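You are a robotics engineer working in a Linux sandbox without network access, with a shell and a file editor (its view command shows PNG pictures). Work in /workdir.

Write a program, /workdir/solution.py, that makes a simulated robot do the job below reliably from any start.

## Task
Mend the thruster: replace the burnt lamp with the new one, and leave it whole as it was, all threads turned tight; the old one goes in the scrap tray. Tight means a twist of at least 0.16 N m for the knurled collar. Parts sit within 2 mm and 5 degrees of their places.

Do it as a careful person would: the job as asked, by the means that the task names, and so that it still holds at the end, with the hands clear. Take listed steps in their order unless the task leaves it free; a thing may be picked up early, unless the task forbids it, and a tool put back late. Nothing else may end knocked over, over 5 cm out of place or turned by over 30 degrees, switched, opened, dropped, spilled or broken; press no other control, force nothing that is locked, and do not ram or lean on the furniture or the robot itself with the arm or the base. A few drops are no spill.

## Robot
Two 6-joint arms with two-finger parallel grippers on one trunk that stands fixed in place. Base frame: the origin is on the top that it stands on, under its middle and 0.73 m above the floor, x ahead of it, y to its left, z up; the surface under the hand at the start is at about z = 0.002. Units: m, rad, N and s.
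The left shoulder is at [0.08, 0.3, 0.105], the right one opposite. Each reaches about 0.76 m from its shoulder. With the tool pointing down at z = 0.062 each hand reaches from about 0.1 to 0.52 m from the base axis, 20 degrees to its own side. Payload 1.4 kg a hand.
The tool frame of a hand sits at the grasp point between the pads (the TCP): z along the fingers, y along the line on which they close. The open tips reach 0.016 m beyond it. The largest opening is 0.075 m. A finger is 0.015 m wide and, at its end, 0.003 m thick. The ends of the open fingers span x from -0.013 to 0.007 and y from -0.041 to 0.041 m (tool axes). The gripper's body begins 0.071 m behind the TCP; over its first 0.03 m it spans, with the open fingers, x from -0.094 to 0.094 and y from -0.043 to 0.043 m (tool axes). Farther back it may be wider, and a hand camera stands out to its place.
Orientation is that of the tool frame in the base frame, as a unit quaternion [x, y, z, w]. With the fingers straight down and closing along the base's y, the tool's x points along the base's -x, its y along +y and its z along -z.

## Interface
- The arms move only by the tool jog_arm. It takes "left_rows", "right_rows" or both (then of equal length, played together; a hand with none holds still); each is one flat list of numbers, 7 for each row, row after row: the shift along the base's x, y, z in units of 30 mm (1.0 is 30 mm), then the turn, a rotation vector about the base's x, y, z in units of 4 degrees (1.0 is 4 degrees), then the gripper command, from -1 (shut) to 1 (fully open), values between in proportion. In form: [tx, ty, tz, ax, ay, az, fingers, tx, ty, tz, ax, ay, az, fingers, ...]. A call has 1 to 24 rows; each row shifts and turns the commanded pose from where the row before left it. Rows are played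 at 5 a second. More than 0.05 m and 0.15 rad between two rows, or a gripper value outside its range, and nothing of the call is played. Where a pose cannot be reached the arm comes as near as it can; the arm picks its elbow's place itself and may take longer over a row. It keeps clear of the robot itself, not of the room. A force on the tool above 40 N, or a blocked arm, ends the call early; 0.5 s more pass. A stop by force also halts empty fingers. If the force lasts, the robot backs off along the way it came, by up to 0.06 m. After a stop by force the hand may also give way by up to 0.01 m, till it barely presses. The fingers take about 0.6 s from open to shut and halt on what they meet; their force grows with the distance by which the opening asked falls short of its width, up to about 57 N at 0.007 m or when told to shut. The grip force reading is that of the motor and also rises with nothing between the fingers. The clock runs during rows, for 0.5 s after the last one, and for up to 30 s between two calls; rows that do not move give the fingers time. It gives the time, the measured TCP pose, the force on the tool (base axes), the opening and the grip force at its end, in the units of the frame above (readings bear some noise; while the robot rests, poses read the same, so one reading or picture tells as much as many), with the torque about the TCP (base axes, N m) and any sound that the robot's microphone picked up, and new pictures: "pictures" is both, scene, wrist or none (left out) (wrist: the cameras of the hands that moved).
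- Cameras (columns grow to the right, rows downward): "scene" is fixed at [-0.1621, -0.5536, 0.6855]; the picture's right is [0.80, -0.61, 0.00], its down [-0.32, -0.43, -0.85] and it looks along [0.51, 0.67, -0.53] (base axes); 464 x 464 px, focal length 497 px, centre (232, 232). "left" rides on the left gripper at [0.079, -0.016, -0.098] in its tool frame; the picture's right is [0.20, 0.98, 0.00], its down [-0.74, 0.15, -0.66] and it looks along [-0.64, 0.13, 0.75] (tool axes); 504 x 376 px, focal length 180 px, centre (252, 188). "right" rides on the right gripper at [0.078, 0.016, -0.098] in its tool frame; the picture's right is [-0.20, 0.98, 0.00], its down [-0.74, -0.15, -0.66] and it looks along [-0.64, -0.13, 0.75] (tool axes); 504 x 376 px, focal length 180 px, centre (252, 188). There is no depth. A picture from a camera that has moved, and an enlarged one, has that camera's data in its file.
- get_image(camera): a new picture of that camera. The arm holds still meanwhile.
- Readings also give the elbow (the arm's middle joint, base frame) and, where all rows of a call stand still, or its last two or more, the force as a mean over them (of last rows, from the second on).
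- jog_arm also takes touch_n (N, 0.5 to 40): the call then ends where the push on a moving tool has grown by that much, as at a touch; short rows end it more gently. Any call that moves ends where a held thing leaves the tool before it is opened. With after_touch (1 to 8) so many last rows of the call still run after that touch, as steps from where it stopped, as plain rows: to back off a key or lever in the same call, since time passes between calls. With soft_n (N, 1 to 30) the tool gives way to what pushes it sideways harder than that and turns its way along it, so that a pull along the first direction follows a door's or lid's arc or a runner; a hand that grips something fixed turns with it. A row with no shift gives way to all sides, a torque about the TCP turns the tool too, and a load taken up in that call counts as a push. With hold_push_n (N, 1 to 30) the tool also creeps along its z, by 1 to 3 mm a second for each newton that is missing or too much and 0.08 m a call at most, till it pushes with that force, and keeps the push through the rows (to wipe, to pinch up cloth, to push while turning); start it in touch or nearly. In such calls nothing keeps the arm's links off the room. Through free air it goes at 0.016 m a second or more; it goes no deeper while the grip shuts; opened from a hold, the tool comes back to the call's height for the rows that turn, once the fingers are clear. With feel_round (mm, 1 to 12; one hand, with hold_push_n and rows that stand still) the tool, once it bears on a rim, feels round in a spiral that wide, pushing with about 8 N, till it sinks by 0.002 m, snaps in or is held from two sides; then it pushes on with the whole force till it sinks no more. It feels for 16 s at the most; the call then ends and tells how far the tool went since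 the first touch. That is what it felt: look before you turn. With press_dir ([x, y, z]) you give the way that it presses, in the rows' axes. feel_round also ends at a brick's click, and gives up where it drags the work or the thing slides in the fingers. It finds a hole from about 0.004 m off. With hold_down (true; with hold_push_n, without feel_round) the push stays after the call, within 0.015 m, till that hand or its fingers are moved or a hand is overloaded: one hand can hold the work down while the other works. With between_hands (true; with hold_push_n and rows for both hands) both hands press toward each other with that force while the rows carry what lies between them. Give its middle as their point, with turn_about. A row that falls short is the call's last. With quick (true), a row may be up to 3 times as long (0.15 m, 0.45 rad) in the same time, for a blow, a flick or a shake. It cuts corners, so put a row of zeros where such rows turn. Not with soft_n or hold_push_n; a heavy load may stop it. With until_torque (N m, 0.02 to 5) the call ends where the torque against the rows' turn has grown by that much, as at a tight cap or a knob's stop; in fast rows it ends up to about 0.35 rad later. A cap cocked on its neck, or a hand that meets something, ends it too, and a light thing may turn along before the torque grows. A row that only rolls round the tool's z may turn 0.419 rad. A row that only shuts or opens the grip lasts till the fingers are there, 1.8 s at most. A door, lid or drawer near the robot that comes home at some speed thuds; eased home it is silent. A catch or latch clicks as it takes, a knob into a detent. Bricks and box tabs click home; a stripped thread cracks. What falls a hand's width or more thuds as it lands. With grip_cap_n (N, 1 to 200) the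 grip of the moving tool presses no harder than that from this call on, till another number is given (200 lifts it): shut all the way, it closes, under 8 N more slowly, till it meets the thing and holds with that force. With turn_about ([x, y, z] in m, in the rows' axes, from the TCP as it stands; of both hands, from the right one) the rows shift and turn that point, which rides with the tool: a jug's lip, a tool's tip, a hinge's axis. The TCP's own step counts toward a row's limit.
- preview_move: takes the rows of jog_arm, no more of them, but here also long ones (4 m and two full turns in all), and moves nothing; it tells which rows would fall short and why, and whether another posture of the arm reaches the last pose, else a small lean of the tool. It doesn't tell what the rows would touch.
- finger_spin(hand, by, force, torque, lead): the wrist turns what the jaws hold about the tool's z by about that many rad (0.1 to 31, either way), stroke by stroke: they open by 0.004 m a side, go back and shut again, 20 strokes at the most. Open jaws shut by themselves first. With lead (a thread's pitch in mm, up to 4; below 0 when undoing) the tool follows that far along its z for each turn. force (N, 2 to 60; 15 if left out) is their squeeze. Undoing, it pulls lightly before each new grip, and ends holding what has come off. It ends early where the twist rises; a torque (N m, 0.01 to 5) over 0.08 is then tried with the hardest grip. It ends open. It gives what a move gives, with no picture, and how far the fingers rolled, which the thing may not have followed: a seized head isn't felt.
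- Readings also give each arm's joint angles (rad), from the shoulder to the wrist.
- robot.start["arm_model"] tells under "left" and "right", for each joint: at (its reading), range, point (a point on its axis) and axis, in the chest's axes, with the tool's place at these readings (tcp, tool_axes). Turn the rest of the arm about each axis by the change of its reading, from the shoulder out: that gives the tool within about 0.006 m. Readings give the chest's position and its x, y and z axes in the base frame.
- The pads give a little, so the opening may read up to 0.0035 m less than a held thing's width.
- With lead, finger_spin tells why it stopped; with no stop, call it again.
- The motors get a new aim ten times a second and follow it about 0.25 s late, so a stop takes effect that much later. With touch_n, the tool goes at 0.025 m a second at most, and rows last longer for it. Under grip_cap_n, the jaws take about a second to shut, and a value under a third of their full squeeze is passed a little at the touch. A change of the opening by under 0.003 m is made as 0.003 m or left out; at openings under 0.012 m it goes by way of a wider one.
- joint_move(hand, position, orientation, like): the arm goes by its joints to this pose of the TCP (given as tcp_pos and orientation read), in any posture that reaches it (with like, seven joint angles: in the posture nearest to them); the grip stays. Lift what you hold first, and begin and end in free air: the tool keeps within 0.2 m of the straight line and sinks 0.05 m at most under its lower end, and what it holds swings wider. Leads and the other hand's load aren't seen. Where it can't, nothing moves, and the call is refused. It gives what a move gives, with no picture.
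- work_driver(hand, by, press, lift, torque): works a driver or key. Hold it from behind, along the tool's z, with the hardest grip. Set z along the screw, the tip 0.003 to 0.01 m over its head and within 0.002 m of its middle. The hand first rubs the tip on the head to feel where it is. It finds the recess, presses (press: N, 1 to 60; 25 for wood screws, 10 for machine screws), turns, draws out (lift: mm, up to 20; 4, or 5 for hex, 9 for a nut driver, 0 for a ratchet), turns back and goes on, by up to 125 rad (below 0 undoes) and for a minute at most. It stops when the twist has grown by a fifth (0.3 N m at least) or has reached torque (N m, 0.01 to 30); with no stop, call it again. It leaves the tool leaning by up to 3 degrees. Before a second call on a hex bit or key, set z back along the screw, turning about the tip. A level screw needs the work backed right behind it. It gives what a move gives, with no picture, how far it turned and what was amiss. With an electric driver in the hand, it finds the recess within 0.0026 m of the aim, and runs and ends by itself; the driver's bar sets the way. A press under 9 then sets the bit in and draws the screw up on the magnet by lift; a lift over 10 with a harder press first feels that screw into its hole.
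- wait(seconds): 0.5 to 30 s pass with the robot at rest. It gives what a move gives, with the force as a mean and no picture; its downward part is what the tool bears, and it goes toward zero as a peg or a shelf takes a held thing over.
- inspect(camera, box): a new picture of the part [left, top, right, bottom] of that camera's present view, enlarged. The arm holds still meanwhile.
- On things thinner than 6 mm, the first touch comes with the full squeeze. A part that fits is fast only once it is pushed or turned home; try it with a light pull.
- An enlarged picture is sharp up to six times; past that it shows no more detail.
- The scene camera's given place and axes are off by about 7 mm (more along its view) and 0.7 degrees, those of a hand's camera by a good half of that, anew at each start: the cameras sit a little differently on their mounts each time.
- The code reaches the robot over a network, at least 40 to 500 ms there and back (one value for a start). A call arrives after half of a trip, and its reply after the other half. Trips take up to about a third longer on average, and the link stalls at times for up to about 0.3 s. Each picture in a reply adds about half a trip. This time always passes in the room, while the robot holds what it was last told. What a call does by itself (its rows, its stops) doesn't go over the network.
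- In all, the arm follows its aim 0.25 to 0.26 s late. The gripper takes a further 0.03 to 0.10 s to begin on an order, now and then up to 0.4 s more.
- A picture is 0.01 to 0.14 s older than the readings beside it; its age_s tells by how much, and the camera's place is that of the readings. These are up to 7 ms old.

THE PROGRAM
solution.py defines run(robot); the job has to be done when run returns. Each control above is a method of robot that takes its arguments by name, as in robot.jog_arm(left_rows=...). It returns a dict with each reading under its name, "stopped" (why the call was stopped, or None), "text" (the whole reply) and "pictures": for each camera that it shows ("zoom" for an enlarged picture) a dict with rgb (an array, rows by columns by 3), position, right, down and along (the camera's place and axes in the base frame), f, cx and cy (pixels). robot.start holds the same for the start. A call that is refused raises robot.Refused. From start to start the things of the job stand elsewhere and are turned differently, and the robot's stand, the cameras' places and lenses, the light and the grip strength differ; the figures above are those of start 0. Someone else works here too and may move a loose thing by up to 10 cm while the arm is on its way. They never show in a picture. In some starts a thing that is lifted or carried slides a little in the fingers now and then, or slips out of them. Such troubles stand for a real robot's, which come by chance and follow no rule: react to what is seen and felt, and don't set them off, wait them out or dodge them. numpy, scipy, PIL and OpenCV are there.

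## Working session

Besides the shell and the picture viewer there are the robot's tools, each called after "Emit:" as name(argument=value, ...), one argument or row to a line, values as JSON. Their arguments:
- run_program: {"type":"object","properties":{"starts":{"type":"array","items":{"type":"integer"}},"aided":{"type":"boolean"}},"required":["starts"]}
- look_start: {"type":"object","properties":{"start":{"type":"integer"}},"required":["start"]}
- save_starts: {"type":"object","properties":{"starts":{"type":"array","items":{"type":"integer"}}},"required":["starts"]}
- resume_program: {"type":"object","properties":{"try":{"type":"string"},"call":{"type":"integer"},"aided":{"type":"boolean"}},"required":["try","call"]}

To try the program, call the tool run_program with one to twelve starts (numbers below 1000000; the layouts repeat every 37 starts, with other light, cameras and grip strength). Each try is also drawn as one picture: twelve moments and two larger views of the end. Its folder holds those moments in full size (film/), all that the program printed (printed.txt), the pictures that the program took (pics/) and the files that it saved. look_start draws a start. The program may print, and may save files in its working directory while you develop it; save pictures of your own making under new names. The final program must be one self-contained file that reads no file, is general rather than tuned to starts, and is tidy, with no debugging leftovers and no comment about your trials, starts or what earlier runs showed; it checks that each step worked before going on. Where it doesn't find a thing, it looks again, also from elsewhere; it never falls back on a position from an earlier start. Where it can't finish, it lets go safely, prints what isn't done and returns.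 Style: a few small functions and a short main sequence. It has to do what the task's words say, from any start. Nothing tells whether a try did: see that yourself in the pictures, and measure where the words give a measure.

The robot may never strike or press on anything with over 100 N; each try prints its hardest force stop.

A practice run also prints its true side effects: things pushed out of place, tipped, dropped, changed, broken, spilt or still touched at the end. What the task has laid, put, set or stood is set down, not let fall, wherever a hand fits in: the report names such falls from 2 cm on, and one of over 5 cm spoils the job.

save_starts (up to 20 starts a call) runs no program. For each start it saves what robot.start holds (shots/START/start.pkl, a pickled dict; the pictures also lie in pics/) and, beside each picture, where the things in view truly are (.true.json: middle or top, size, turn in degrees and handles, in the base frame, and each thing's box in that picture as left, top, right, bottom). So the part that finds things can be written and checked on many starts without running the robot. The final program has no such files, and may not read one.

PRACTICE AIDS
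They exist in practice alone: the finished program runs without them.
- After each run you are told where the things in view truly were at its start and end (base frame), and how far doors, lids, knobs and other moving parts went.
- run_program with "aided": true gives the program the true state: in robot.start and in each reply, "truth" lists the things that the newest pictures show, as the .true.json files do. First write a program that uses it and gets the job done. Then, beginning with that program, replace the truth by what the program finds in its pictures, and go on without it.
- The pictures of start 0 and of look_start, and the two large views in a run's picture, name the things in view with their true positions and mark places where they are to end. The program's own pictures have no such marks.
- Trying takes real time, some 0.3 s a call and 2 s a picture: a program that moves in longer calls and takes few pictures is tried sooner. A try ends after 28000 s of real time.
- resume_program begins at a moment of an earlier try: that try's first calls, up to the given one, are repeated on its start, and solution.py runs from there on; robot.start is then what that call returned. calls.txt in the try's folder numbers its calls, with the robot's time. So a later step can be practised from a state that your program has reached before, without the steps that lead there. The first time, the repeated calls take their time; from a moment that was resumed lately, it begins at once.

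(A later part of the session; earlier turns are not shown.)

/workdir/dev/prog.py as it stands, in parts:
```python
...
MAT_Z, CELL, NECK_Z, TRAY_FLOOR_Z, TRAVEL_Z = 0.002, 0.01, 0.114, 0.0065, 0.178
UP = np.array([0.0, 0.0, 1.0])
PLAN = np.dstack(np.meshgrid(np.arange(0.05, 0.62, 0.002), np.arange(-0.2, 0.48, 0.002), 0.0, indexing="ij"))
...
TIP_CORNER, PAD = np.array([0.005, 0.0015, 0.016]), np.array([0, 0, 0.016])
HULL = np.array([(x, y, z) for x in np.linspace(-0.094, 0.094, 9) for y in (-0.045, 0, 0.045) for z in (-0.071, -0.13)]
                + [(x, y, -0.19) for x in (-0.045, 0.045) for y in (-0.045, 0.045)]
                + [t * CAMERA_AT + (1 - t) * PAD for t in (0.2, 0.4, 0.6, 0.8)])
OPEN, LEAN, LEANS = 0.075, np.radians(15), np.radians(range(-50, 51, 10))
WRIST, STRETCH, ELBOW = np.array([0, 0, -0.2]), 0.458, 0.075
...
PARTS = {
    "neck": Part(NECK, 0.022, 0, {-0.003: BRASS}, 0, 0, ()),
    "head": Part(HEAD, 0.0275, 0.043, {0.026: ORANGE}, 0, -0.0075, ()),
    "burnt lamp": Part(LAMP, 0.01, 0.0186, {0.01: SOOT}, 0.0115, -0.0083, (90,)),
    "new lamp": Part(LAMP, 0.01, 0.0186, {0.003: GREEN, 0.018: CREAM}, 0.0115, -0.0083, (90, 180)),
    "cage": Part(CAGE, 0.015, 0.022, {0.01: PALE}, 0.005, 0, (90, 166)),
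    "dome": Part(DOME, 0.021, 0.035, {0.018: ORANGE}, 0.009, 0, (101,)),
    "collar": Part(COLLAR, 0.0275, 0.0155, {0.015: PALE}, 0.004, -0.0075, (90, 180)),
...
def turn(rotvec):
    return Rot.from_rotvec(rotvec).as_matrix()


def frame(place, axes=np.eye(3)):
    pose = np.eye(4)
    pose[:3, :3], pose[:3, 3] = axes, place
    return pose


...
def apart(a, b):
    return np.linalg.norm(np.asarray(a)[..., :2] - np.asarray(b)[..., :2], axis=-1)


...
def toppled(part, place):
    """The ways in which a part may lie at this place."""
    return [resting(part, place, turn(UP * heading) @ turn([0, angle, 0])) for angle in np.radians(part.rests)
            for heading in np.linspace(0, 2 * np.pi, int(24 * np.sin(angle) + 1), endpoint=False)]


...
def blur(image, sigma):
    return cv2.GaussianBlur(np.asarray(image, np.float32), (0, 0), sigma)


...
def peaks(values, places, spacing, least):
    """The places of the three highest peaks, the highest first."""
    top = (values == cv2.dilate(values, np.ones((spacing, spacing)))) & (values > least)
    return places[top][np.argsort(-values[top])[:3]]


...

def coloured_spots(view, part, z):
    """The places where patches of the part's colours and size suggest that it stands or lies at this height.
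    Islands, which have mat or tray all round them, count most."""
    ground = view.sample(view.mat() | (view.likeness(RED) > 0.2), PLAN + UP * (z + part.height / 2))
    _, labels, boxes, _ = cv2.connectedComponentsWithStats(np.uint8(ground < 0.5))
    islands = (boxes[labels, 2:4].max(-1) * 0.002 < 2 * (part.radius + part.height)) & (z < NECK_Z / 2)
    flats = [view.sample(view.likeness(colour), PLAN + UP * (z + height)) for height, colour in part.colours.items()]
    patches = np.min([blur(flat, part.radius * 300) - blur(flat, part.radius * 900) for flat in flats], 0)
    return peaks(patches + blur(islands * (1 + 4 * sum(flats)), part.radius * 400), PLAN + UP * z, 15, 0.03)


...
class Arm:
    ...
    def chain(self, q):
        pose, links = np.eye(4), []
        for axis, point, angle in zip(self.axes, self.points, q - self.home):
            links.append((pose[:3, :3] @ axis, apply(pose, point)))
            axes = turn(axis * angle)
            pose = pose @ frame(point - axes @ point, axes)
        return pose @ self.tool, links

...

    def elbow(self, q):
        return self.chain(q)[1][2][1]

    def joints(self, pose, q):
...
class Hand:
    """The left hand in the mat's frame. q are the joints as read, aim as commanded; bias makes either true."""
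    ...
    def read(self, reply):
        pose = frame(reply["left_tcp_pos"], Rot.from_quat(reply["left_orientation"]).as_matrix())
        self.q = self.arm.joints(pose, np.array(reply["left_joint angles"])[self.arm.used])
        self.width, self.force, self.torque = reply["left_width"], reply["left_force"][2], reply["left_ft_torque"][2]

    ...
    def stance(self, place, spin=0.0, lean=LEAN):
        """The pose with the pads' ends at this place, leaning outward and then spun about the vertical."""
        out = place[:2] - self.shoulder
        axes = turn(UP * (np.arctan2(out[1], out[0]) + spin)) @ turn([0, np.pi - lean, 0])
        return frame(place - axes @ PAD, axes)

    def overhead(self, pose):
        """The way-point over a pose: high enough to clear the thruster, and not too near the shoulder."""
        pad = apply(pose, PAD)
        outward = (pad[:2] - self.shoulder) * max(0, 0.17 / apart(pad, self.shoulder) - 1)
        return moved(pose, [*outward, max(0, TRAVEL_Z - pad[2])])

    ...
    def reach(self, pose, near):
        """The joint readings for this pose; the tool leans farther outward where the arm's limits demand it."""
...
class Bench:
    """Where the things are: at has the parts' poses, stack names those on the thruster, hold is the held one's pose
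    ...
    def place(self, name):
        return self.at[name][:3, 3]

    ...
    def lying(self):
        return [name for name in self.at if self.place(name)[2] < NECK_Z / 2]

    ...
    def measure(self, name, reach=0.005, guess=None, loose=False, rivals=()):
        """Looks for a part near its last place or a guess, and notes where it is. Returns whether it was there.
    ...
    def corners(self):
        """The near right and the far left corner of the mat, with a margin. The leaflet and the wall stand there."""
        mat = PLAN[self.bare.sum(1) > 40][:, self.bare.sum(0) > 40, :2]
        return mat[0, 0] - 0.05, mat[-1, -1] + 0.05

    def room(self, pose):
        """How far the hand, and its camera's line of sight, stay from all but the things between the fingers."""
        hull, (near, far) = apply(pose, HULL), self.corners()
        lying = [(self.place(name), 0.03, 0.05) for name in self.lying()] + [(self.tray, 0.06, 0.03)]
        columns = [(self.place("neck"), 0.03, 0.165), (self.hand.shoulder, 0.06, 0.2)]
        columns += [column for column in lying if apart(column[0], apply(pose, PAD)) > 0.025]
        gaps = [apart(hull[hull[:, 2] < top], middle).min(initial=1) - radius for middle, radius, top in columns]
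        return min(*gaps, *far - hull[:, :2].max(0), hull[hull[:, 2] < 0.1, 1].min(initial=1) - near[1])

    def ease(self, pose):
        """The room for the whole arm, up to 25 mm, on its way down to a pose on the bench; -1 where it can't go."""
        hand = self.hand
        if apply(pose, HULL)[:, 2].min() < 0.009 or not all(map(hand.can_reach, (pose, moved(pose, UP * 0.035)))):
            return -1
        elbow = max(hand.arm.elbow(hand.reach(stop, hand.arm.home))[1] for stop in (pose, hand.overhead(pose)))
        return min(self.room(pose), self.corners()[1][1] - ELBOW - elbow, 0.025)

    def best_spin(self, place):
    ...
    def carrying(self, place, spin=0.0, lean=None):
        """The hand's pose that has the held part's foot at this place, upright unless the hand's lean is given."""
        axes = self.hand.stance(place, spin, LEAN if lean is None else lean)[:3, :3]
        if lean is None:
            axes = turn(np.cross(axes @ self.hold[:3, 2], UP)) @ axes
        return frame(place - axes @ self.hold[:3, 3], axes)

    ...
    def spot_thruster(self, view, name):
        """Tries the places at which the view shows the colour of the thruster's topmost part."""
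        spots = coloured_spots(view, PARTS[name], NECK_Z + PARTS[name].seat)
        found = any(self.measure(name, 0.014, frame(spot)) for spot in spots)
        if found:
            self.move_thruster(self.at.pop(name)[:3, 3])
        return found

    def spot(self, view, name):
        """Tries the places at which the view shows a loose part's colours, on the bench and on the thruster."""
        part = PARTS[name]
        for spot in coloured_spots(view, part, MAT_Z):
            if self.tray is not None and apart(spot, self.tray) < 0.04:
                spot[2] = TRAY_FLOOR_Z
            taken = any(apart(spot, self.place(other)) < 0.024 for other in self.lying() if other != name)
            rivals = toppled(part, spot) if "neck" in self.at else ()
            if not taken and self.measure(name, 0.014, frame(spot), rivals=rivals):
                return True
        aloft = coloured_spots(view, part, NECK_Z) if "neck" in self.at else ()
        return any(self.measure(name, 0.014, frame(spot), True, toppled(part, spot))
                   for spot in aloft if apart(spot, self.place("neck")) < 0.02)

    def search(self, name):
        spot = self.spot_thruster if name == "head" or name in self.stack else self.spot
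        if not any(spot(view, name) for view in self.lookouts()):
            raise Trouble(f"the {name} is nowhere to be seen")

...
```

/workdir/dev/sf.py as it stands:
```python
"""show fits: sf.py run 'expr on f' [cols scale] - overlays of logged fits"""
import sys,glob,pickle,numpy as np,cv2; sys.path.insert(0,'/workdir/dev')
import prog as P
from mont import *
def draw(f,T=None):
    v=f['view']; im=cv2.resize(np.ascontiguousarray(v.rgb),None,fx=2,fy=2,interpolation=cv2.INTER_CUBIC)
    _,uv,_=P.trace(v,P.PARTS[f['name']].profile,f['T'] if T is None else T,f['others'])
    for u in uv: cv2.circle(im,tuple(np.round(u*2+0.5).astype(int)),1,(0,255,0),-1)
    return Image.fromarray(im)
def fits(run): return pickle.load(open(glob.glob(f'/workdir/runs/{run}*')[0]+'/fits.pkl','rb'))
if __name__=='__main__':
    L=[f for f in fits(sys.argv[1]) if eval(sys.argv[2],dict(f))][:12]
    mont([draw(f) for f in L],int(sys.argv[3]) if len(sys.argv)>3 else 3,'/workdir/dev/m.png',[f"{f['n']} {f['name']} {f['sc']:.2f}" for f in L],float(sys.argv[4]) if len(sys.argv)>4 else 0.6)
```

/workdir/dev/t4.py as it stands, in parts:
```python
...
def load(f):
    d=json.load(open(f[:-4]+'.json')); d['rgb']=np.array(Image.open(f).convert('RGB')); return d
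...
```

```bash
cd /workdir; sleep 30; cat /tmp/a.txt; python3 - <<'EOF'
p='dev/prog.py'; s=open(p).read()
def rep(a,b):
    global s
    assert s.count(a)==1,(s.count(a),a); s=s.replace(a,b)
rep('''    def elbow(self, q):
        return self.chain(q)[1][2][1]
''','''    def motors(self, q):
        return np.array([point for _, point in self.chain(q)[1]])
''')
rep('''        elbow = max(hand.arm.elbow(hand.reach(stop, hand.arm.home))[1] for stop in (pose, hand.overhead(pose)))
        return min(self.room(pose), self.corners()[1][1] - ELBOW - elbow, 0.025)
''','''        low, high = (hand.arm.motors(hand.reach(stop, hand.arm.home)) for stop in (pose, hand.overhead(pose)))
        elbow = self.corners()[1][1] - ELBOW - max(low[2, 1], high[2, 1])
        wrist = max(apart(low[4], self.place("neck")) - 0.1, 3 * (low[4, 2] - 0.175))
        return min(self.room(pose), elbow, wrist, 0.025)
''')
rep('''        """The hand's pose that has the held part's foot at this place, upright unless the hand's lean is given."""
        axes = self.hand.stance(place, spin, LEAN if lean is None else lean)[:3, :3]
        if lean is None:
            axes = turn(np.cross(axes @ self.hold[:3, 2], UP)) @ axes
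''','''        """The hand's pose that has the held part's foot at this place.
        Unless the hand's lean is given, it rights the part as far as it safely can."""
        axes = self.hand.stance(place, spin, LEAN if lean is None else lean)[:3, :3]
        if lean is None:
            axes = turn(np.clip(np.cross(axes @ self.hold[:3, 2], UP), -0.25, 0.25)) @ axes
''')
open(p,'w').write(s)
EOF
cat > dev/t25.py <<'EOF'
import sys,pickle,numpy as np
sys.path.insert(0,'/workdir/dev')
import prog as P
np.set_printoptions(precision=3,suppress=True,linewidth=200)
d=pickle.load(open('runs/030_start6/states.pkl','rb'))[6]
h=P.Hand.__new__(P.Hand); h.__dict__.update(d['hand']); b=P.Bench(h); b.__dict__.update(d['bench'])
for p,s,l in [((.272,.13,.03),80,-40),((.26,.12,.014),80,-40),((.26,.12,.014),-80,-40),((.3,.15,.007),0,15),((.3,.15,.007),60,15),((.3,.15,.007),-60,15),((.3,.15,.007),100,15),((.3,.15,.007),-100,15)]:
    T=h.stance(np.array(p),*np.radians([s,l])); m=h.arm.motors(h.reach(T,h.arm.home)); print(p,s,l,m[3],m[4],P.apart(m[4],b.place('neck')).round(3),round(b.room(T),3),round(b.ease(T),3))
EOF
python3 dev/t25.py
```

```text
027_start2 143 collar 0.82->0.69 [438.1 308.   25.4] [ 0.2  0.  -0.1] 1 0.48s
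027_start2 157 collar 0.80->0.71 [439.7 310.1   2. ] [ 0. -0.  0.] 0 0.64s
027_start2 266 burnt lamp 0.55->0.65 [423.3 188.2 105.7] [ 0.1 -0.   0. ] 0 0.25s
027_start2 269 burnt lamp 0.54->0.62 [423.4 188.2 105.7] [0. 0. 0.] 0 0.38s
027_start2 306 burnt lamp 0.61->0.72 [313.7 282.1   6.5] [-0.  -0.1  0. ] 0 0.27s
027_start2 312 new lamp 0.73->0.73 [318.4  55.8   2.4] [-0.5  0.4  0.8] 0 0.28s
027_start2 498 collar 0.80->0.70 [439.6 310.3   1.9] [-0. -0.  0.] 0 0.53s
027_start2 501 collar 0.85->0.73 [439.2 310.5   1.9] [-0.1 -0.   0.1] 0 0.34s
027_start2 504 collar 0.86->0.74 [439.5 309.8   2.1] [ 0.  0. -0.] 0 0.42s
027_start2 509 collar 0.80->0.68 [436.3 310.5  31.3] [ 0.1  0.  -0.1] 1 0.43s
027_start9 152 collar 0.84->0.75 [290.9 288.6  23. ] [ 0.  0. -0.] 1 0.41s
027_start9 164 collar 0.81->0.71 [289.8 290.7   2. ] [-0.  0.  0.] 0 0.59s
027_start9 263 burnt lamp 0.61->0.76 [244.3 152.7 105.7] [ 0. -0.  0.] 0 0.32s
027_start9 302 burnt lamp 0.63->0.75 [366.4 200.5   6.5] [-0. -0.  0.] 0 0.24s
027_start9 584 collar 0.79->0.69 [289.5 290.6   2.2] [ 0.  0. -0.] 0 0.65s
027_start9 587 collar 0.84->0.73 [289.3 290.5   2.3] [-0.  0.  0.] 0 0.57s
027_start9 590 collar 0.85->0.75 [289.3 290.6   2.2] [-0. -0.  0.] 0 0.66s
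027_start9 594 collar 0.80->0.70 [288.1 291.8  33.5] [ 0.1  0.  -0. ] 0 0.48s
027_start9 632 collar 0.21->0.81 [244.3 152.  157.6] [-4.1  3.1  1.3] 8 13.70s
027_start9 633 collar 0.24->0.83 [244.3 152.1 157.7] [ 0.8 -0.4  0.1] 8 15.95s
027_start9 640 collar 0.22->0.73 [290.5 286.6  24.6] [-0.1 -0.1  0.4] 7 13.94s
027_start9 641 collar 0.24->0.74 [290.3 286.7  24.6] [-4.1  0.7  0.3] 7 13.29s
027_start13 141 collar 0.80->0.71 [370.3  66.6  25.8] [ 0. -0. -0.] 1 0.44s
027_start13 154 collar 0.80->0.70 [370.2  70.1   2. ] [-0.  0.  0.] 0 0.54s
027_start13 250 burnt lamp 0.55->0.73 [422.7 174.4 105.7] [ 0. -0.  0.] 0 0.37s
027_start13 289 burnt lamp 0.59->0.68 [301.2 331.1   6.5] [ 0. -0.  0.] 0 0.24s
027_start13 454 collar 0.80->0.69 [370.3  70.2   2. ] [-0. -0.  0.] 0 0.74s
027_start13 457 collar 0.83->0.72 [369.9  70.4   2.4] [-0.  0.  0.] 0 0.52s
027_start13 460 collar 0.86->0.76 [369.9  70.5   2.7] [-0.  0.  0.] 0 0.47s
027_start13 465 collar 0.80->0.70 [368.2  72.7  31.4] [ 0.1 -0.1 -0.1] 1 0.49s
('new lamp', False) 15 [-0.49, 0.53, 0.01]
('head', False) 3 [0.0, 0.0, 0.0]
('collar', False) 66 [-0.01, 0.0, -0.02]
('collar', True) 12 [0.01, -0.01, -0.06]
('dome', False) 24 [0.0, 0.0, 0.0]
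('dome', True) 12 [-0.0, 0.0, 0.0]
('cage', False) 24 [0.0, 0.0, 0.0]
('cage', True) 12 [-0.0, 0.0, 0.0]
('burnt lamp', False) 12 [0.03, 0.0, 0.08]
('burnt lamp', True) 6 [-0.54, 0.5, 0.0]
('new lamp', True) 12 [-0.52, 0.5, 0.0]
('neck', False) 27 [0.0, 0.0, 0.0]
(0.272, 0.13, 0.03) 80 -40 [0.434 0.215 0.205] [0.437 0.214 0.121] 0.1 0.015 0.0
(0.26, 0.12, 0.014) 80 -40 [0.427 0.195 0.189] [0.43  0.194 0.105] 0.079 0.009 -0.021
(0.26, 0.12, 0.014) -80 -40 [ 0.194 -0.057  0.189] [ 0.196 -0.06   0.105] 0.272 0.051 0.025
(0.3, 0.15, 0.007) 0 15 [0.294 0.15  0.271] [0.343 0.118 0.211] 0.056 0.005 0.005
(0.3, 0.15, 0.007) 60 15 [0.302 0.14  0.273] [0.343 0.113 0.205] 0.056 -0.003 -0.003
(0.3, 0.15, 0.007) -60 15 [0.306 0.147 0.273] [0.349 0.121 0.205] 0.05 0.025 0.025
(0.3, 0.15, 0.007) 100 15 [0.315 0.131 0.272] [0.346 0.11  0.197] 0.054 0.027 0.025
(0.3, 0.15, 0.007) -100 15 [0.32  0.139 0.272] [0.352 0.12  0.197] 0.047 0.018 0.018
```

```bash
cd /workdir; python3 - <<'EOF'
p='dev/prog.py'; s=open(p).read()
def rep(a,b):
    global s
    assert s.count(a)==1,(s.count(a),a); s=s.replace(a,b)
rep('''        columns = [(self.place("neck"), 0.03, 0.165), (self.hand.shoulder, 0.06, 0.2)]
''','''        columns = [(self.place("neck"), 0.03, 0.165), (self.place("neck"), 0.06, 0.04), (self.hand.shoulder, 0.06, 0.2)]
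''')
rep('''HULL = np.array([(x, y, z) for x in np.linspace(-0.094, 0.094, 9) for y in (-0.045, 0, 0.045) for z in (-0.071, -0.13)]
                + [(x, y, -0.19) for x in (-0.045, 0.045) for y in (-0.045, 0.045)]
''','''HULL = np.array([(x, y, z) for x in np.linspace(-0.094, 0.094, 9) for y in (-0.045, 0, 0.045) for z in (-0.071, -0.13)]
                + [(x, y, -0.19) for x in (-0.08, 0) for y in (-0.04, 0.04)]
''')
open(p,'w').write(s)
EOF
python3 dev/t25.py; awk 'length>120{print FILENAME": "FNR}' dev/prog.py
cat > solution.py <<'EOF'
import sys; sys.path.insert(0,'/workdir/dev')
import wrap
T=wrap.topple
def run(robot): wrap.run(robot,resume=('030_start6',16),before={7:lambda b:T(b,'dome',1,-50),8:lambda b:T(b,'collar',2)})
EOF
```

```text
(0.272, 0.13, 0.03) 80 -40 [0.434 0.215 0.205] [0.437 0.214 0.121] 0.1 -0.001 -0.001
(0.26, 0.12, 0.014) 80 -40 [0.427 0.195 0.189] [0.43  0.194 0.105] 0.079 -0.021 -0.021
(0.26, 0.12, 0.014) -80 -40 [ 0.194 -0.057  0.189] [ 0.196 -0.06   0.105] 0.272 0.051 0.025
(0.3, 0.15, 0.007) 0 15 [0.294 0.15  0.271] [0.343 0.118 0.211] 0.056 0.005 0.005
(0.3, 0.15, 0.007) 60 15 [0.302 0.14  0.273] [0.343 0.113 0.205] 0.056 -0.003 -0.003
(0.3, 0.15, 0.007) -60 15 [0.306 0.147 0.273] [0.349 0.121 0.205] 0.05 0.025 0.025
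(0.3, 0.15, 0.007) 100 15 [0.315 0.131 0.272] [0.346 0.11  0.197] 0.054 0.027 0.025
(0.3, 0.15, 0.007) -100 15 [0.32  0.139 0.272] [0.352 0.12  0.197] 0.047 0.018 0.018
```

Emit:
resume_program(
  try="030_start6",
  call=575,
  aided=true,
)

```text
start 6: the program ran to its end; ended at 1439 s after 394 calls; force stops 0; side effects: none; picture: runs/031_start6/film.png
truly, at the start (base frame, m): thruster body middle [0.409, 0.114, 0.058], turned -71.0 degrees; lamp middle [0.306, 0.143, 0.012], turned -130.0 degrees; thruster dome middle [0.409, 0.114, 0.132], turned -71.0 degrees; knurled collar middle [0.409, 0.114, 0.114], turned -71.0 degrees; scrap top [0.3, 0.283, 0.006], turned -90.0 degrees; landing leg middle [0.441, -0.263, 0.044], turned 180.0 degrees; landing leg middle [0.441, -0.219, 0.044], turned -180.0 degrees; white fuel tank middle [0.34, -0.262, 0.024], turned -90.0 degrees; scrap tray middle [0.3, 0.283, 0.013], turned -90.0 degrees; landing leg middle [0.441, -0.175, 0.044], turned -180.0 degrees; orange fuel tank middle [0.34, -0.202, 0.024], turned -90.0 degrees; moon base middle [0.37, -0.412, 0.037], turned -90.0 degrees; orange fuel tank middle [0.27, -0.262, 0.024], turned -90.0 degrees; landing leg middle [0.441, -0.131, 0.044], turned -180.0 degrees; leaflet middle [0.644, 0.183, 0.133], turned -90.0 degrees; leaflet middle [0.644, -0.442, 0.133], turned -90.0 degrees
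truly, at the end (base frame, m): thruster body middle [0.409, 0.114, 0.058], turned -71.0 degrees; vane cage middle [0.41, 0.115, 0.125], turned -95.0 degrees; thruster dome middle [0.25, 0.13, 0.019], turned 19.0 degrees; knurled collar middle [0.321, 0.033, 0.01], turned -37.0 degrees; burnt lamp middle [0.303, 0.284, 0.016], turned -45.0 degrees; scrap top [0.3, 0.283, 0.006], turned -90.0 degrees; landing leg middle [0.441, -0.263, 0.044], turned 180.0 degrees; landing leg middle [0.441, -0.219, 0.044], turned -180.0 degrees; white fuel tank middle [0.34, -0.262, 0.024], turned -90.0 degrees; landing leg middle [0.441, -0.175, 0.044], turned -180.0 degrees; orange fuel tank middle [0.34, -0.202, 0.024], turned -90.0 degrees; moon base middle [0.37, -0.412, 0.037], turned -90.0 degrees; orange fuel tank middle [0.27, -0.262, 0.024], turned -90.0 degrees; landing leg middle [0.441, -0.131, 0.044], turned -180.0 degrees; white fuel tank middle [0.28, -0.137, 0.024], turned -90.0 degrees; leaflet middle [0.644, -0.442, 0.133], turned -90.0 degrees
Once more: the cage lay toppled.
Once more: the cage lay toppled.
Once more: the cage lay toppled.
Once more: the cage lay toppled.
Can't put the dome back: a place is out of reach. Not done: put the dome back; screw the collar tight
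```

```bash
cd /workdir; grep -v "look True" runs/031_start6/trace.txt | sed 's/ burnt lamp.*//' | grep -vE " settle | spin " | sed -E 's/(steer [0-9]+ left \S+) .*(\(\S+\) \(\S+\))$/\1 \2/' | cut -c1-160
```

```text
[575] STEP 6 put the cage back real 0s thruster body[0.409, 0.114, 0.058]y-71t0
[581]    fit cage [274.3 175.9   2. ] d[ 0.3 -0.1  0. ]  sc0.25 
[581]    fit cage [271.1 177.7  24.7] x31 tilt166@82 sc0.75 
[581]    grasp across [272.  183.2  28.2] z [-0.1 -0.3 -0.9] ease 25.0 vane cage[0.281, 0.172, 0.013]y-113t166
[587]    fit cage [271.1 177.   23.8] d[-0.  -0.8 -0.9] tilt166@82 sc0.66 
[590]    fit cage [271.1 176.9  23.7] d[-0.  -0.  -0.1] tilt166@83 sc0.68 
[593]    fit cage [271.1 177.1  23.8] d[-0.   0.1  0.1] tilt166@83 sc0.61 
[602]   shut_on cage w0.029 T-0.02 vane cage[0.284, 0.172, 0.013]y-115t166
[611]    steer 9 left -0.2 (-0.2,-0.3,-1.1|0) (0.3,-0.0,0.2|-0)
[612]    fit cage [273.  176.4  60. ] d[ 1.6 -0.6  1. ] tilt166@75 sc0.55 hold[-3.1  0.2  4.7][34.5  1.5]
[616]    set_down [270. 110.   2.] -80 -40
[621]    fit cage [261.9  97.7  31.3] d[ 0.1 -0.  -0.2] tilt105@56 sc0.46 hold[-3.3  0.2  5. ][34.7  1.5]
[621]    fit cage [261.8  97.8  31.5] x35 tilt105@56 sc0.46 hold[-3.2  0.2  4.8][34.7  1.5]
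[629]    steer 8 left 2.4 (-0.7,0.6,2.3|5) (-0.7,0.6,2.4|3)
[630]   let_go cage w0.0418 T0.02 vane cage[0.289, 0.116, 0.013]y-136t180
[633]    fit cage [272.6 112.8  20.4] d[ 8.7 11.9  3.4] tilt92@56 sc0.11 
[633]    fit cage [279.2 123.3  23.7] x66 tilt178@-77 sc0.73 
[633]    grasp across [278.9 122.6  30.6] z [ 0.3  0.6 -0.8] ease 19.3 vane cage[0.289, 0.116, 0.013]y-136t180
[639]    fit cage [279.1 123.4  24.2] d[-0.   0.   0.5] tilt178@12 sc0.88 
[642]    fit cage [279.2 123.4  24. ] d[ 0.   0.  -0.2] tilt178@-17 sc0.86 
[645]    fit cage [279.2 123.4  23.9] d[ 0.  0. -0.] tilt178@-44 sc0.80 
[653]   shut_on cage w0.0288 T0.02 vane cage[0.29, 0.116, 0.014]y-135t179
[663]    steer 10 left -1.6 (-0.2,0.1,-0.4|-1) (-0.1,0.2,1.6|-1)
[664]    fit cage [280.6 123.8  61. ] d[1.6 0.2 0.4] tilt179@-9 sc0.64 hold[-2.8  0.6  7.4][-39.6   0.7]
[668]    set_down [310. 130.   2.] 80 40
[674]    fit cage [300.  116.2  39.7] d[ 0.4  0.4 -0.3] tilt100@46 sc0.61 hold[-3.1  0.6  8. ][-39.7   0.8]
[682]    steer 8 left 1.8 (-0.2,-0.8,1.8|5) (-0.2,-0.8,1.8|3)
[683]   let_go cage w0.0415 T-0.02 vane cage[0.315, 0.122, 0.017]y-47t90
[686]    fit cage [297.2 121.3  17.4] d[-5.2 -0.7  0.3] tilt92@44 sc0.65 
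[686]    grasp across [301.8 125.7  30.9] z [ 0.5  0.5 -0.8] ease 17.8 vane cage[0.315, 0.122, 0.017]y-47t90
[693]    fit cage [297.1 121.5  19.7] d[-0.1  0.2  2.3] tilt90@43 sc0.89 
[696]    fit cage [297.2 121.5  17.3] d[ 0.   0.  -2.4] tilt90@43 sc0.65 
[699]    fit cage [296.9 121.9  18.4] d[-0.2  0.3  1.1] tilt90@43 sc0.68 
[708]   shut_on cage w0.0288 T-0.02 vane cage[0.315, 0.122, 0.017]y-48t89
[717]    steer 9 left -0.8 (0.1,1.2,-1.2|0) (0.5,-1.5,0.8|0)
[718]    fit cage [296.6 119.9  54.1] d[-0.8 -0.4 -0.1] tilt90@44 sc0.63 hold[-13.2  -0.1   7.7][50.8  0.7]
[723]    set_down [250. 110.   2.] -80 -40
[729]    fit cage [237.7  99.8  26. ] d[0.  0.1 0.1] tilt88@54 sc0.52 hold[-13.   -0.1   7.7][51.2  0.7]
[729]    fit cage [238.7  99.1  20.8] x35 tilt88@54 sc0.60 hold[-16.4   1.1  11.6][51.1  0.6]
[732]    steer 3 left -0.3 (-0.8,0.2,1.1|-1) (-0.8,0.9,-0.3|1)
[733]   let_go cage w0.042 T0.02 vane cage[0.259, 0.103, 0.017]y-36t90
[736]    fit cage [242.2 101.4  19.1] d[-1.4  0.3  2. ] tilt90@54 sc0.71 
[736]    grasp across [249.5 111.5  28.6] z [-0.3 -0.4 -0.9] ease 25.0 vane cage[0.259, 0.103, 0.017]y-36t90
[742]    fit cage [242.5 101.4  17.2] d[ 0.3  0.  -1.9] tilt90@54 sc0.88 
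[745]    fit cage [242.2 101.2  17.2] d[-0.3 -0.2  0.1] tilt91@54 sc0.91 
[748]    fit cage [242.3 100.9  16.9] d[ 0.1 -0.3 -0.4] tilt90@54 sc0.83 
[753]   shut_on cage w0.0288 T0.02 vane cage[0.26, 0.102, 0.017]y-37t90
[763]    steer 10 left -1.7 (0.1,-0.6,-0.3|-1) (0.4,-0.7,1.7|-1)
[764]    fit cage [243.9 100.2  53.8] d[1.2 0.  0.3] tilt91@54 sc0.73 hold[-4.5  0.7 13.7][60.1 -0.3]
[768]    set_down [250. 100.   2.] -80 -40
[774]    fit cage [243.8  95.7  16.8] d[-0.1  0.1  0.4] tilt20@56 sc0.84 hold[-4.3  0.5 13.4][60.1  0.1]
[777]    steer 3 left 6.4 (-1.9,1.1,6.2|4) (-1.3,1.0,6.4|3)
[778]   let_go cage w0.0415 T-0.06 vane cage[0.256, 0.088, 0.013]y-115t0
[781]    fit cage [246.5  95.    2. ] d[-3.5 -5.   0. ]  sc0.94 
[788]    fit cage [246.4  95.1   2.4] d[-0.1  0.1  0.4] tilt0@-45 sc0.96 
[791]    fit cage [246.4  95.    2.3] d[ 0.  -0.  -0.1] tilt0@12 sc0.91 
[794]    fit cage [246.4  95.2   2.3] d[-0.1  0.1  0. ] tilt0@-30 sc0.83 
[797]   shut_on cage w0.0293 T0.01 vane cage[0.257, 0.088, 0.013]y-115t0
[806]    steer 9 left -0.8 (-0.3,-0.2,-1.2|1) (-0.3,0.1,0.8|-0)
[807]    fit cage [246.9  95.   38. ] d[ 1.  -0.2 -0.1] tilt1@-72 sc0.58 hold[ 1.1  0.5 20. ][-15.4  -0.1]
[812]    fit cage [402.2 121.6 126.1] d[ 0.1  0.  -0.2] tilt0@-80 sc0.47 hold[ 1.   0.6 20.1][-15.3  -0.5]
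[812]    fit cage [402.2 121.6 126.1] x35 tilt0@-80 sc0.47 hold[ 1.   0.6 20.1][-15.3  -0.5]
[813]    fit neck [398.9 121.5 114. ] d[0. 0. 0.]  sc0.61 
[833]    steer 16 left 0.9 (-0.0,-0.1,0.9|4) (-0.0,-0.1,0.9|4)
[834]   let_go cage w0.0422 T-0.01 vane cage[0.41, 0.115, 0.125]y-95t0
[837]    fit cage [399.8 122.  114. ] d[0.8 0.4 0. ]  sc0.88 
[837] STEP 7 put the dome back real 253s thruster body[0.409, 0.114, 0.058]y-71t0
[837] TOPPLE dome 1
[837]    dev grasp ease 20.8
[843]    fit dome [400.2 249.8   2.2] d[-0.2  0.1  0.2] tilt0@73 sc0.73 
[846]    fit dome [400.1 249.7   2.1] d[-0.  -0.1 -0.1] tilt0@81 sc0.66 
[849]    fit dome [400.1 249.7   2.1] d[-0. -0. -0.] tilt0@87 sc0.62 
[858]   shut_on dome w0.0343 T-0.01 thruster dome[0.411, 0.242, 0.02]y-52t0
[867]    steer 9 left -1.5 (-0.2,-0.5,-1.3|1) (0.8,-0.9,1.5|-2)
[868]    fit dome [402.4 250.1  38.9] d[1.5 1.3 0.3] tilt1@-146 sc0.71 hold[ 9.4  0.5 19.2][-40.6  -0.2]
[872]    set_down [260. 170.   2.] -90 -42
[878]    fit dome [265.6 184.1  35.6] d[ 0.1  0.1 -0.2] tilt84@-124 sc0.70 hold[ 9.4  0.6 19.5][-40.8  -0.1]
[885]    steer 7 left 1.8 (-0.9,1.1,1.7|3) (-0.5,1.1,1.8|4)
[886]   let_go dome w0.0473 T0.06 thruster dome[0.25, 0.13, 0.019]y19t156
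[889]    fit dome [266.4 183.5  38.6] d[-3.  -0.8 15.1] tilt99@-123 sc0.11 
[889]    fit dome [244.7 195.9  23.8] x59 tilt99@-58 sc0.36 
[895]    fit dome [619.9  35.3   2. ] d[ 1.9 -0.7  0. ]  sc0.29 
[895]    fit dome [580.   61.   55.5] x24 tilt74@160 sc0.45 
[896]    fit dome [242.8 127.7   2. ] d[  0.8 -12.3   0. ]  sc0.24 
[896]    fit dome [241.3 121.4  21.3] x24 tilt88@95 sc0.48 
[900]    fit dome [243.6 130.6   2. ] d[ 1.6 -5.4  0. ]  sc0.19 
[900]    fit dome [242.4 119.1  17.3] x24 tilt96@92 sc0.33 
[904]    fit dome [248.3 130.4   2. ] d[4.3 2.4 0. ]  sc0.29 
[904]    fit dome [251.9 125.5  23.7] x24 tilt103@135 sc0.30 
[908]    fit dome [634.3  35.8   2. ] d[16.3 -8.2  0. ]  sc0.31 
[908]    fit dome [597.3  52.7  44.2] x24 tilt66@166 sc0.47 
[909]    fit dome [ 338.2 -196.8    2. ] d[8.2 3.2 0. ]  sc0.19 
[909]    fit dome [ 331.2 -214.2   21.2] x24 tilt99@46 sc0.23 
[913]    fit dome [628.   17.4   2. ] d[ 10.  -12.6   0. ]  sc0.27 
[913]    fit dome [628.6  22.1  23.1] x24 tilt79@158 sc0.38 
[914]    fit dome [495.6 406.4   2. ] d[ 3.6 -1.6  0. ]  sc0.06 
[914]    fit dome [560.3 484.2 -44.7] x24 tilt120@-90 sc0.34 
[915]    fit dome [463.6  34.    2. ] d[ 13.6 -14.    0. ]  sc0.16 
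[915]    fit dome [480.6  34.1  19.3] x24 tilt100@164 sc0.21 
[919]    fit dome [242.8 138.9   2. ] d[4.8 2.9 0. ]  sc0.20 
[919]    fit dome [251.6 128.4  26.2] x24 tilt105@162 sc0.22 
[920]    fit dome [624.7  61.7   2. ] d[ 6.7 -0.3  0. ]  sc0.22 
[920]    fit dome [624.2  59.2  33. ] x24 tilt79@-179 sc0.35 
[924]    fit dome [236.8 148.    2. ] d[-5.2 10.   0. ]  sc0.19 
[924]    fit dome [236.4 152.   20.2] x24 tilt101@-90 sc0.18 
[925]    fit dome [625.8  63.5   2. ] d[ 7.8 -2.5  0. ]  sc0.17 
[925]    fit dome [590.   67.7  52.6] x24 tilt114@-97 sc0.52 
[925] TOPPLED thruster dome[0.25, 0.13, 0.019]y19t156
[925] STEP 17
[929]    fit dome [621.8  32.5   2. ] d[ 3.8 -3.5  0. ]  sc0.30 
[929]    fit dome [594.4  52.9  48.6] x24 tilt80@160 sc0.35 
[933]    fit dome [243.7 130.6   2. ] d[ 1.7 -5.4  0. ]  sc0.18 
[933]    fit dome [242.  119.1  17.4] x24 tilt96@91 sc0.31 
[937]    fit dome [248.4 130.4   2. ] d[2.4 2.4 0. ]  sc0.28 
[937]    fit dome [251.7 125.5  24.2] x24 tilt103@135 sc0.31 
[941]    fit dome [633.1  36.2   2. ] d[15.1 -7.8  0. ]  sc0.27 
[941]    fit dome [599.5  51.4  42.4] x24 tilt64@163 sc0.45 
[942]    fit dome [ 338.7 -200.4    2. ] d[ 8.7 -0.4  0. ]  sc0.17 
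[942]    fit dome [ 335.7 -168.2   26.1] x24 tilt100@-88 sc0.22 
[946]    fit dome [627.8  16.8   2. ] d[  9.8 -13.2   0. ]  sc0.24 
[946]    fit dome [629.4  21.3  22.9] x24 tilt80@159 sc0.39 
[947]    fit dome [493.  406.6   2. ] d[-1.  -1.4  0. ]  sc0.06 
[947]    fit dome [511.4 456.6  -1.1] x24 tilt117@-93 sc0.26 
[948]    fit dome [464.1  33.7   2. ] d[ 14.1 -14.3   0. ]  sc0.14 
[948]    fit dome [483.   37.9  20.7] x24 tilt99@177 sc0.21 
[952]    fit dome [242.6 138.8   2. ] d[4.6 2.8 0. ]  sc0.21 
[952]    fit dome [251.8 139.   25.3] x24 tilt102@-163 sc0.21 
[953]    fit dome [624.   61.6   2. ] d[ 6.  -0.4  0. ]  sc0.22 
[953]    fit dome [622.3  58.8  32.2] x24 tilt79@174 sc0.34 
[957]    fit dome [236.3 147.7   2. ] d[-5.7  9.7  0. ]  sc0.19 
[957]    fit dome [246.2 150.3  20. ] x24 tilt98@-135 sc0.18 
[958]    fit dome [619.8  66.9   2. ] d[1.8 0.9 0. ]  sc0.19 
[958]    fit dome [569.9  64.4  60.3] x24 tilt68@-169 sc0.30 
[962]    fit dome [623.6  58.8   2. ] d[5.6 0.8 0. ]  sc0.28 
[962]    fit dome [620.8  56.5  33.1] x24 tilt77@177 sc0.43 
[963]    fit dome [ 464.5 -178.9    2. ] d[-13.5 -14.9   0. ]  sc0.15 
[963]    fit dome [ 459.7 -160.1   30.7] x24 tilt100@57 sc0.34 
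[967]    fit dome [629.6  33.    2. ] d[ 11.6 -11.    0. ]  sc0.14 
[967]    fit dome [606.8  48.7  30.7] x24 tilt98@-111 sc0.59 
[967]    grasp across [602.4  36.9  42.9] z [ 0.2  0.6 -0.8] ease -1000.0 thruster dome[0.25, 0.13, 0.019]y19t156
[969] END real 565s elbow 0.3271 corner [[152. -98.]
 [576. 438.]] thruster body[0.409, 0.114, 0.058]y-71t0 lamp[0.409, 0.114, 0.115]y-96t0 vane cage[0.41, 0.115, 0.125]y-95t0 thruster dome[0.25, 0.13, 0.019]y19t1
```

```bash
cd /workdir; for r in 026_start30 027_start5; do echo == $r; grep -n -B9 -A5 -iE "leaves|left the|slip|held thing" runs/$r/trace.txt | sed -E 's/(steer [0-9]+ left \S+) .*(\(\S+\) \(\S+\))$/\1 \2/' | cut -c1-330 | head -24; cat runs/$r/printed.txt | head; done; python3 dev/tr.py 027 | grep -E "==|slid" | cut -c1-170
```

```text
== 026_start30
71-[217]    fit dome [289.7 280.6   2. ] d[-0.1  0.7  0. ]  sc0.89 
72-[217] STEP 3 take the cage off real 189s thruster body[0.337, 0.162, 0.058]y-43t0
73-[223]    fit cage [346.6 158.1 114. ] d[-0.1 -1.2  0. ]  sc0.87 
74-[226]    fit cage [346.7 158.2 114. ] d[0.2 0.1 0. ]  sc0.71 
75-[229]    fit cage [346.7 158.1 114. ] d[-0.  -0.1  0. ]  sc0.66 
76-[231]   shut_on cage w0.029 T-0.02 vane cage[0.336, 0.161, 0.125]y-44t0
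77-[240]    steer 9 left -1.7 (-0.4,-0.1,-0.7|-1) (0.5,-0.4,1.7|-0)
78-[241]    fit cage [347.2 157.6 150.6] d[ 0.1 -0.1 -0.1] tilt[ 0.6 -0.3] sc0.56 hold[ 0.8  0.7 21.1][-15.6  -0.3]
79-[241]    spin 0 at [350. 370.   2.] room 48.3
80:[246]   !! jog_arm: stopped in row 4 (left hand): the held thing left the tool; the commanded pose is now the measured one stopped in row 4 (left hand): the held thing left the tool; the commanded pose is now the measured one w 0.0112
81-[251]    fit cage [396.  385.4   2. ] d[-2.  -2.6  0. ]  sc0.38 
82-[252]    fit cage [335.8 215.6   2. ] d[-0.2  7.6  0. ]  sc0.15 
83-[253]    fit cage [359.1 107.5   2. ] d[ 9.1 -4.5  0. ]  sc0.24 
84-[257]    fit cage [ 192.2 -125.7    2. ] d[ -1.8 -15.7   0. ]  sc0.26 
85-[258]    fit cage [359.6 107.1   2. ] d[ 1.6 -0.9  0. ]  sc0.18 
Once more: the cage slipped out of the fingers.
Can't take the cage off: the cage is nowhere to be seen. Not done: take the cage off; put the burnt lamp in the scrap tray; put the new lamp in; put the cage back; put the dome back; screw the collar tight
== 027_start5
68-[195] STEP 3 take the cage off real 234s thruster body[0.407, 0.135, 0.058]y-120t0
69-[201]    fit cage [397.9 133.3 114. ] d[0.5 1.  0. ]  sc0.95 
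70-[204]    fit cage [397.7 133.3 114. ] d[-0.2 -0.   0. ]  sc0.64 
71-[207]    fit cage [397.7 133.3 114. ] d[-0. -0.  0.]  sc0.62 
72-[215]    settle 8 [0.1 0.3 5.8] (0.0,0.2,1.9|1) (-0.9,0.0,1.4|1) (-0.7,-0.5,1.5|-0) (1.1,-0.4,0.7|0) (0.6,1.0,-1.3|0) (-0.3,-0.7,-1.2|-1) (0.1,0.5,-1.0|-0) (-0.3,0.8,-0.7|0) [-0.1 -0.1 -0.2]
73-[216]   shut_on cage w0.0293 T0.01 vane cage[0.408, 0.136, 0.125]y-118t1
74-[225]    steer 9 left -0.7 (0.1,-0.1,-0.9|-1) (0.6,0.2,0.7|-1)
75-[226]    fit cage [398.4 133.5 149.6] d[ 0.   0.  -0.1] tilt[0.3 0.6] sc0.56 hold[ 1.5  0.5 21.5][-15.3   0.3]
76-[226]    spin 0 at [430. 330.   2.] room 74.3
77:[231]   !! jog_arm: stopped in row 4 (left hand): the held thing left the tool; the commanded pose is now the measured one stopped in row 4 (left hand): the held thing left the tool; the commanded pose is now the measured one w 0.0113
78-[236]    fit cage [430.3 331.1   2. ] d[-1.7 -0.9  0. ]  sc0.95 
79-[236]    spin 0 at [430.3 331.1   2. ] room 73.9
80-[241]    fit cage [430.2 331.    2. ] d[-0.1 -0.  -0. ] tilt[0.1 0.1] sc0.98 
81-[244]    fit cage [430.4 330.9   2. ] d[ 0.2 -0.1  0. ] tilt[0.1 0.1] sc0.89 
82-[247]    fit cage [430.4 331.    1.9] d[ 0.   0.  -0.1] tilt[0.2 0. ] sc0.80 
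Once more: the cage slipped out of the fingers.
Once more: the new lamp has moved.
== 027_start10
   slid? 21.8 [225]    fit cage [421.5 267.4 148.7] d[1.6 1.8 1.2] tilt[ 1.6 -0.2] sc0.45 hold[ 0.6  1.2 24.5][-16.6   0. ]
   slid? 24.5 [225]    fit cage [417.9 266.2 152.6] d[-2.   0.6 -0.9] tilt[0.  1.6] sc0.47 hold[ 3.  -0.4 19.8][-14.9   1.7]
   slid? 19.8 [232]    fit cage [270.3 209.6  22.9] d[-0.2 -0.  -0. ] tilt[ 0.  -0.1] sc0.66 hold[ 2.   0.4 21.8][-15.7   0.7]
   slid? 28.3 [279]    fit burnt lamp [301.9 395.3  23.7] d[-0.  -0.1 -3. ] tilt[2.1 1.4] sc0.57 hold[ 2.9  0.7 31.2][-15.    0.1]
== 027_start11
   slid? 21.9 [217]    fit cage [302.7 105.6 149.7] d[-0.4 -1.7 -2.6] tilt[-0.  -0.3] sc0.56 hold[ 0.9  0.6 20.1][-15.4  -0.3]
== 027_start13
== 027_start14
   slid? 20.3 [141]    fit collar [421.8 210.2  23.9] d[ 1.2 -0.2 -1.5] tilt[-4.3  1. ] sc0.79 hold[-1.1  0.4 22.1][-11.5  -0.3]
== 027_start15
== 027_start2
== 027_start3
   slid? 20.0 [236]    fit cage [426.1 190.5 150.5] d[-2.5 -0.7 -2. ] tilt[-0.1  1.1] sc0.45 hold[ 0.9 -0.  18.2][-14.5   0.7]
   slid? 18.8 [243]    fit cage [270.9  80.1  23.4] d[ 0.7 -1.1  1.1] tilt[ 0.3 -1.4] sc0.56 hold[ 0.1  0.5 20.4][-16.2   0.1]
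== 027_start4
== 027_start5
== 027_start6
   slid? 21.0 [231]    fit cage [396.8 121.9 151.6] d[-1.3  0.7 -1.7] tilt[0.5 1.1] sc0.43 hold[ 2.5 -0.1 19.1][-15.    0.9]
   slid? 19.1 [231]    fit cage [401.2 120.8 145.7] d[ 3.1 -0.3  1.4] tilt[ 3.4 -1.6] sc0.41 hold[-0.2  1.1 26. ][-18.8   0. ]
   slid? 26.0 [238]    fit cage [461.  323.2  24.1] d[-0.   0.  -0.1] tilt[0.1 0.1] sc0.65 hold[ 1.7  0.4 21.1][-15.8   0.5]
== 027_start8
   slid? 26.2 [183]    fit dome [419.2 372.8  21.5] d[-1.1 -0.  -3.3] tilt[ 0.7 -0.2] sc0.74 hold[ 4.1  0.5 29. ][-16.   -0.1]
== 027_start9
```

```bash
cd /workdir; python3 - <<'EOF'
p='dev/prog.py'; s=open(p).read()
def rep(a,b):
    global s
    assert s.count(a)==1,(s.count(a),a); s=s.replace(a,b)
rep('''def coloured_spots(view, part, z):
    """The places where patches of the part's colours and size suggest that it stands or lies at this height.
    Islands, which have mat or tray all round them, count most."""''','''def coloured_spots(view, part, z, cells):
    """The places, among these cells of PLAN, where patches of the part's colours and size suggest that it stands or
    lies at this height. Islands, which have mat or tray all round them, count most."""''')
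rep('''    return peaks(patches + blur(islands * (1 + 4 * sum(flats)), part.radius * 400), PLAN + UP * z, 15, 0.03)
''','''    merit = patches + blur(islands * (1 + 4 * sum(flats)), part.radius * 400)
    return peaks(merit, PLAN + UP * z, 15, np.where(cells, 0.03, np.inf))
''')
rep('''        mat = PLAN[self.bare.sum(1) > 40][:, self.bare.sum(0) > 40, :2]
        return mat[0, 0] - 0.05, mat[-1, -1] + 0.05
''','''        rows, columns = self.bare.sum(1), self.bare.sum(0)
        mat = PLAN[rows > rows.max() / 5][:, columns > columns.max() / 5, :2]
        return mat[0, 0] - 0.05, mat[-1, -1] + 0.05

    def vacant(self, name):
        """The cells of PLAN, short of the leaflet and the wall, that no other part takes."""
        others = [apart(PLAN, self.place(other)) > 0.024 for other in self.lying() if other != name]
        return np.all([(PLAN[..., :2] < self.corners()[1]).all(-1), *others], axis=0)
''')
rep('''        spots = coloured_spots(view, PARTS[name], NECK_Z + PARTS[name].seat)
''','''        spots = coloured_spots(view, PARTS[name], NECK_Z + PARTS[name].seat, self.vacant(name))
''')
a=s.index("        for spot in coloured_spots(view, part, MAT_Z):"); b=s.index("    def search(self, name):")
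s=s[:a]+'''        for spot in coloured_spots(view, part, MAT_Z, self.vacant(name)):
            if self.tray is not None and apart(spot, self.tray) < 0.04:
                spot[2] = TRAY_FLOOR_Z
            if self.measure(name, 0.014, frame(spot), rivals=toppled(part, spot) if "neck" in self.at else ()):
                return True
        aloft = coloured_spots(view, part, NECK_Z, apart(PLAN, self.place("neck")) < 0.02) if "neck" in self.at else ()
        return any(self.measure(name, 0.014, frame(spot), True, toppled(part, spot)) for spot in aloft)

'''+s[b:]
rep("0.009, 0, (101,)),","0.009, 0, (156,)),")
rep("0.005, 0, (90, 166)),","0.005, 0, (90, 170)),")
open(p,'w').write(s)
EOF
awk 'length>120{print FILENAME": "FNR}' dev/prog.py; cat dev/t23.py | head -40; grep -n "coloured_spots" dev/*.py | grep -v prog
```

```text
"""head spotting on logged survey looks"""
import sys; sys.path.insert(0,'/workdir/dev')
from sf import *
for pre in sys.argv[1].split(','):
  for d in sorted(glob.glob(f'/workdir/runs/{pre}*')):
    L=pickle.load(open(d+'/looks.pkl','rb')); n1=pickle.load(open(d+'/states.pkl','rb')).get(1,{'n':99})['n']; o=[]
    for f in L:
        if f['n']>=n1: break
        t={x['name']:np.array(x['centre']) for x in f['truth'] if 'centre' in x}
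        if 'thruster body' not in t: continue
        sp=P.coloured_spots(f['view'],P.PARTS['head'],0.1065); hit=np.nonzero(P.apart(sp,t['thruster body'])<0.028)[0]
        o.append(str(hit[0]) if len(hit) else '-')
    print(d[-7:],''.join(o),end='; ')
dev/t16.py:16:            sp=P.coloured_spots(v,P.PARTS[name],0.002)
dev/t22.py:7:    for i,s in enumerate(P.coloured_spots(v,P.PARTS[name],0.002)):
dev/t23.py:11:        sp=P.coloured_spots(f['view'],P.PARTS['head'],0.1065); hit=np.nonzero(P.apart(sp,t['thruster body'])<0.028)[0]
```

```bash
cd /workdir; cat > solution.py <<'EOF'
import sys; sys.path.insert(0,'/workdir/dev')
import wrap
def run(robot): wrap.run(robot)
EOF
cp solution.py dev/stub.py; cp dev/prog.py dev/prog_032.py
```

```text
(no output)
```

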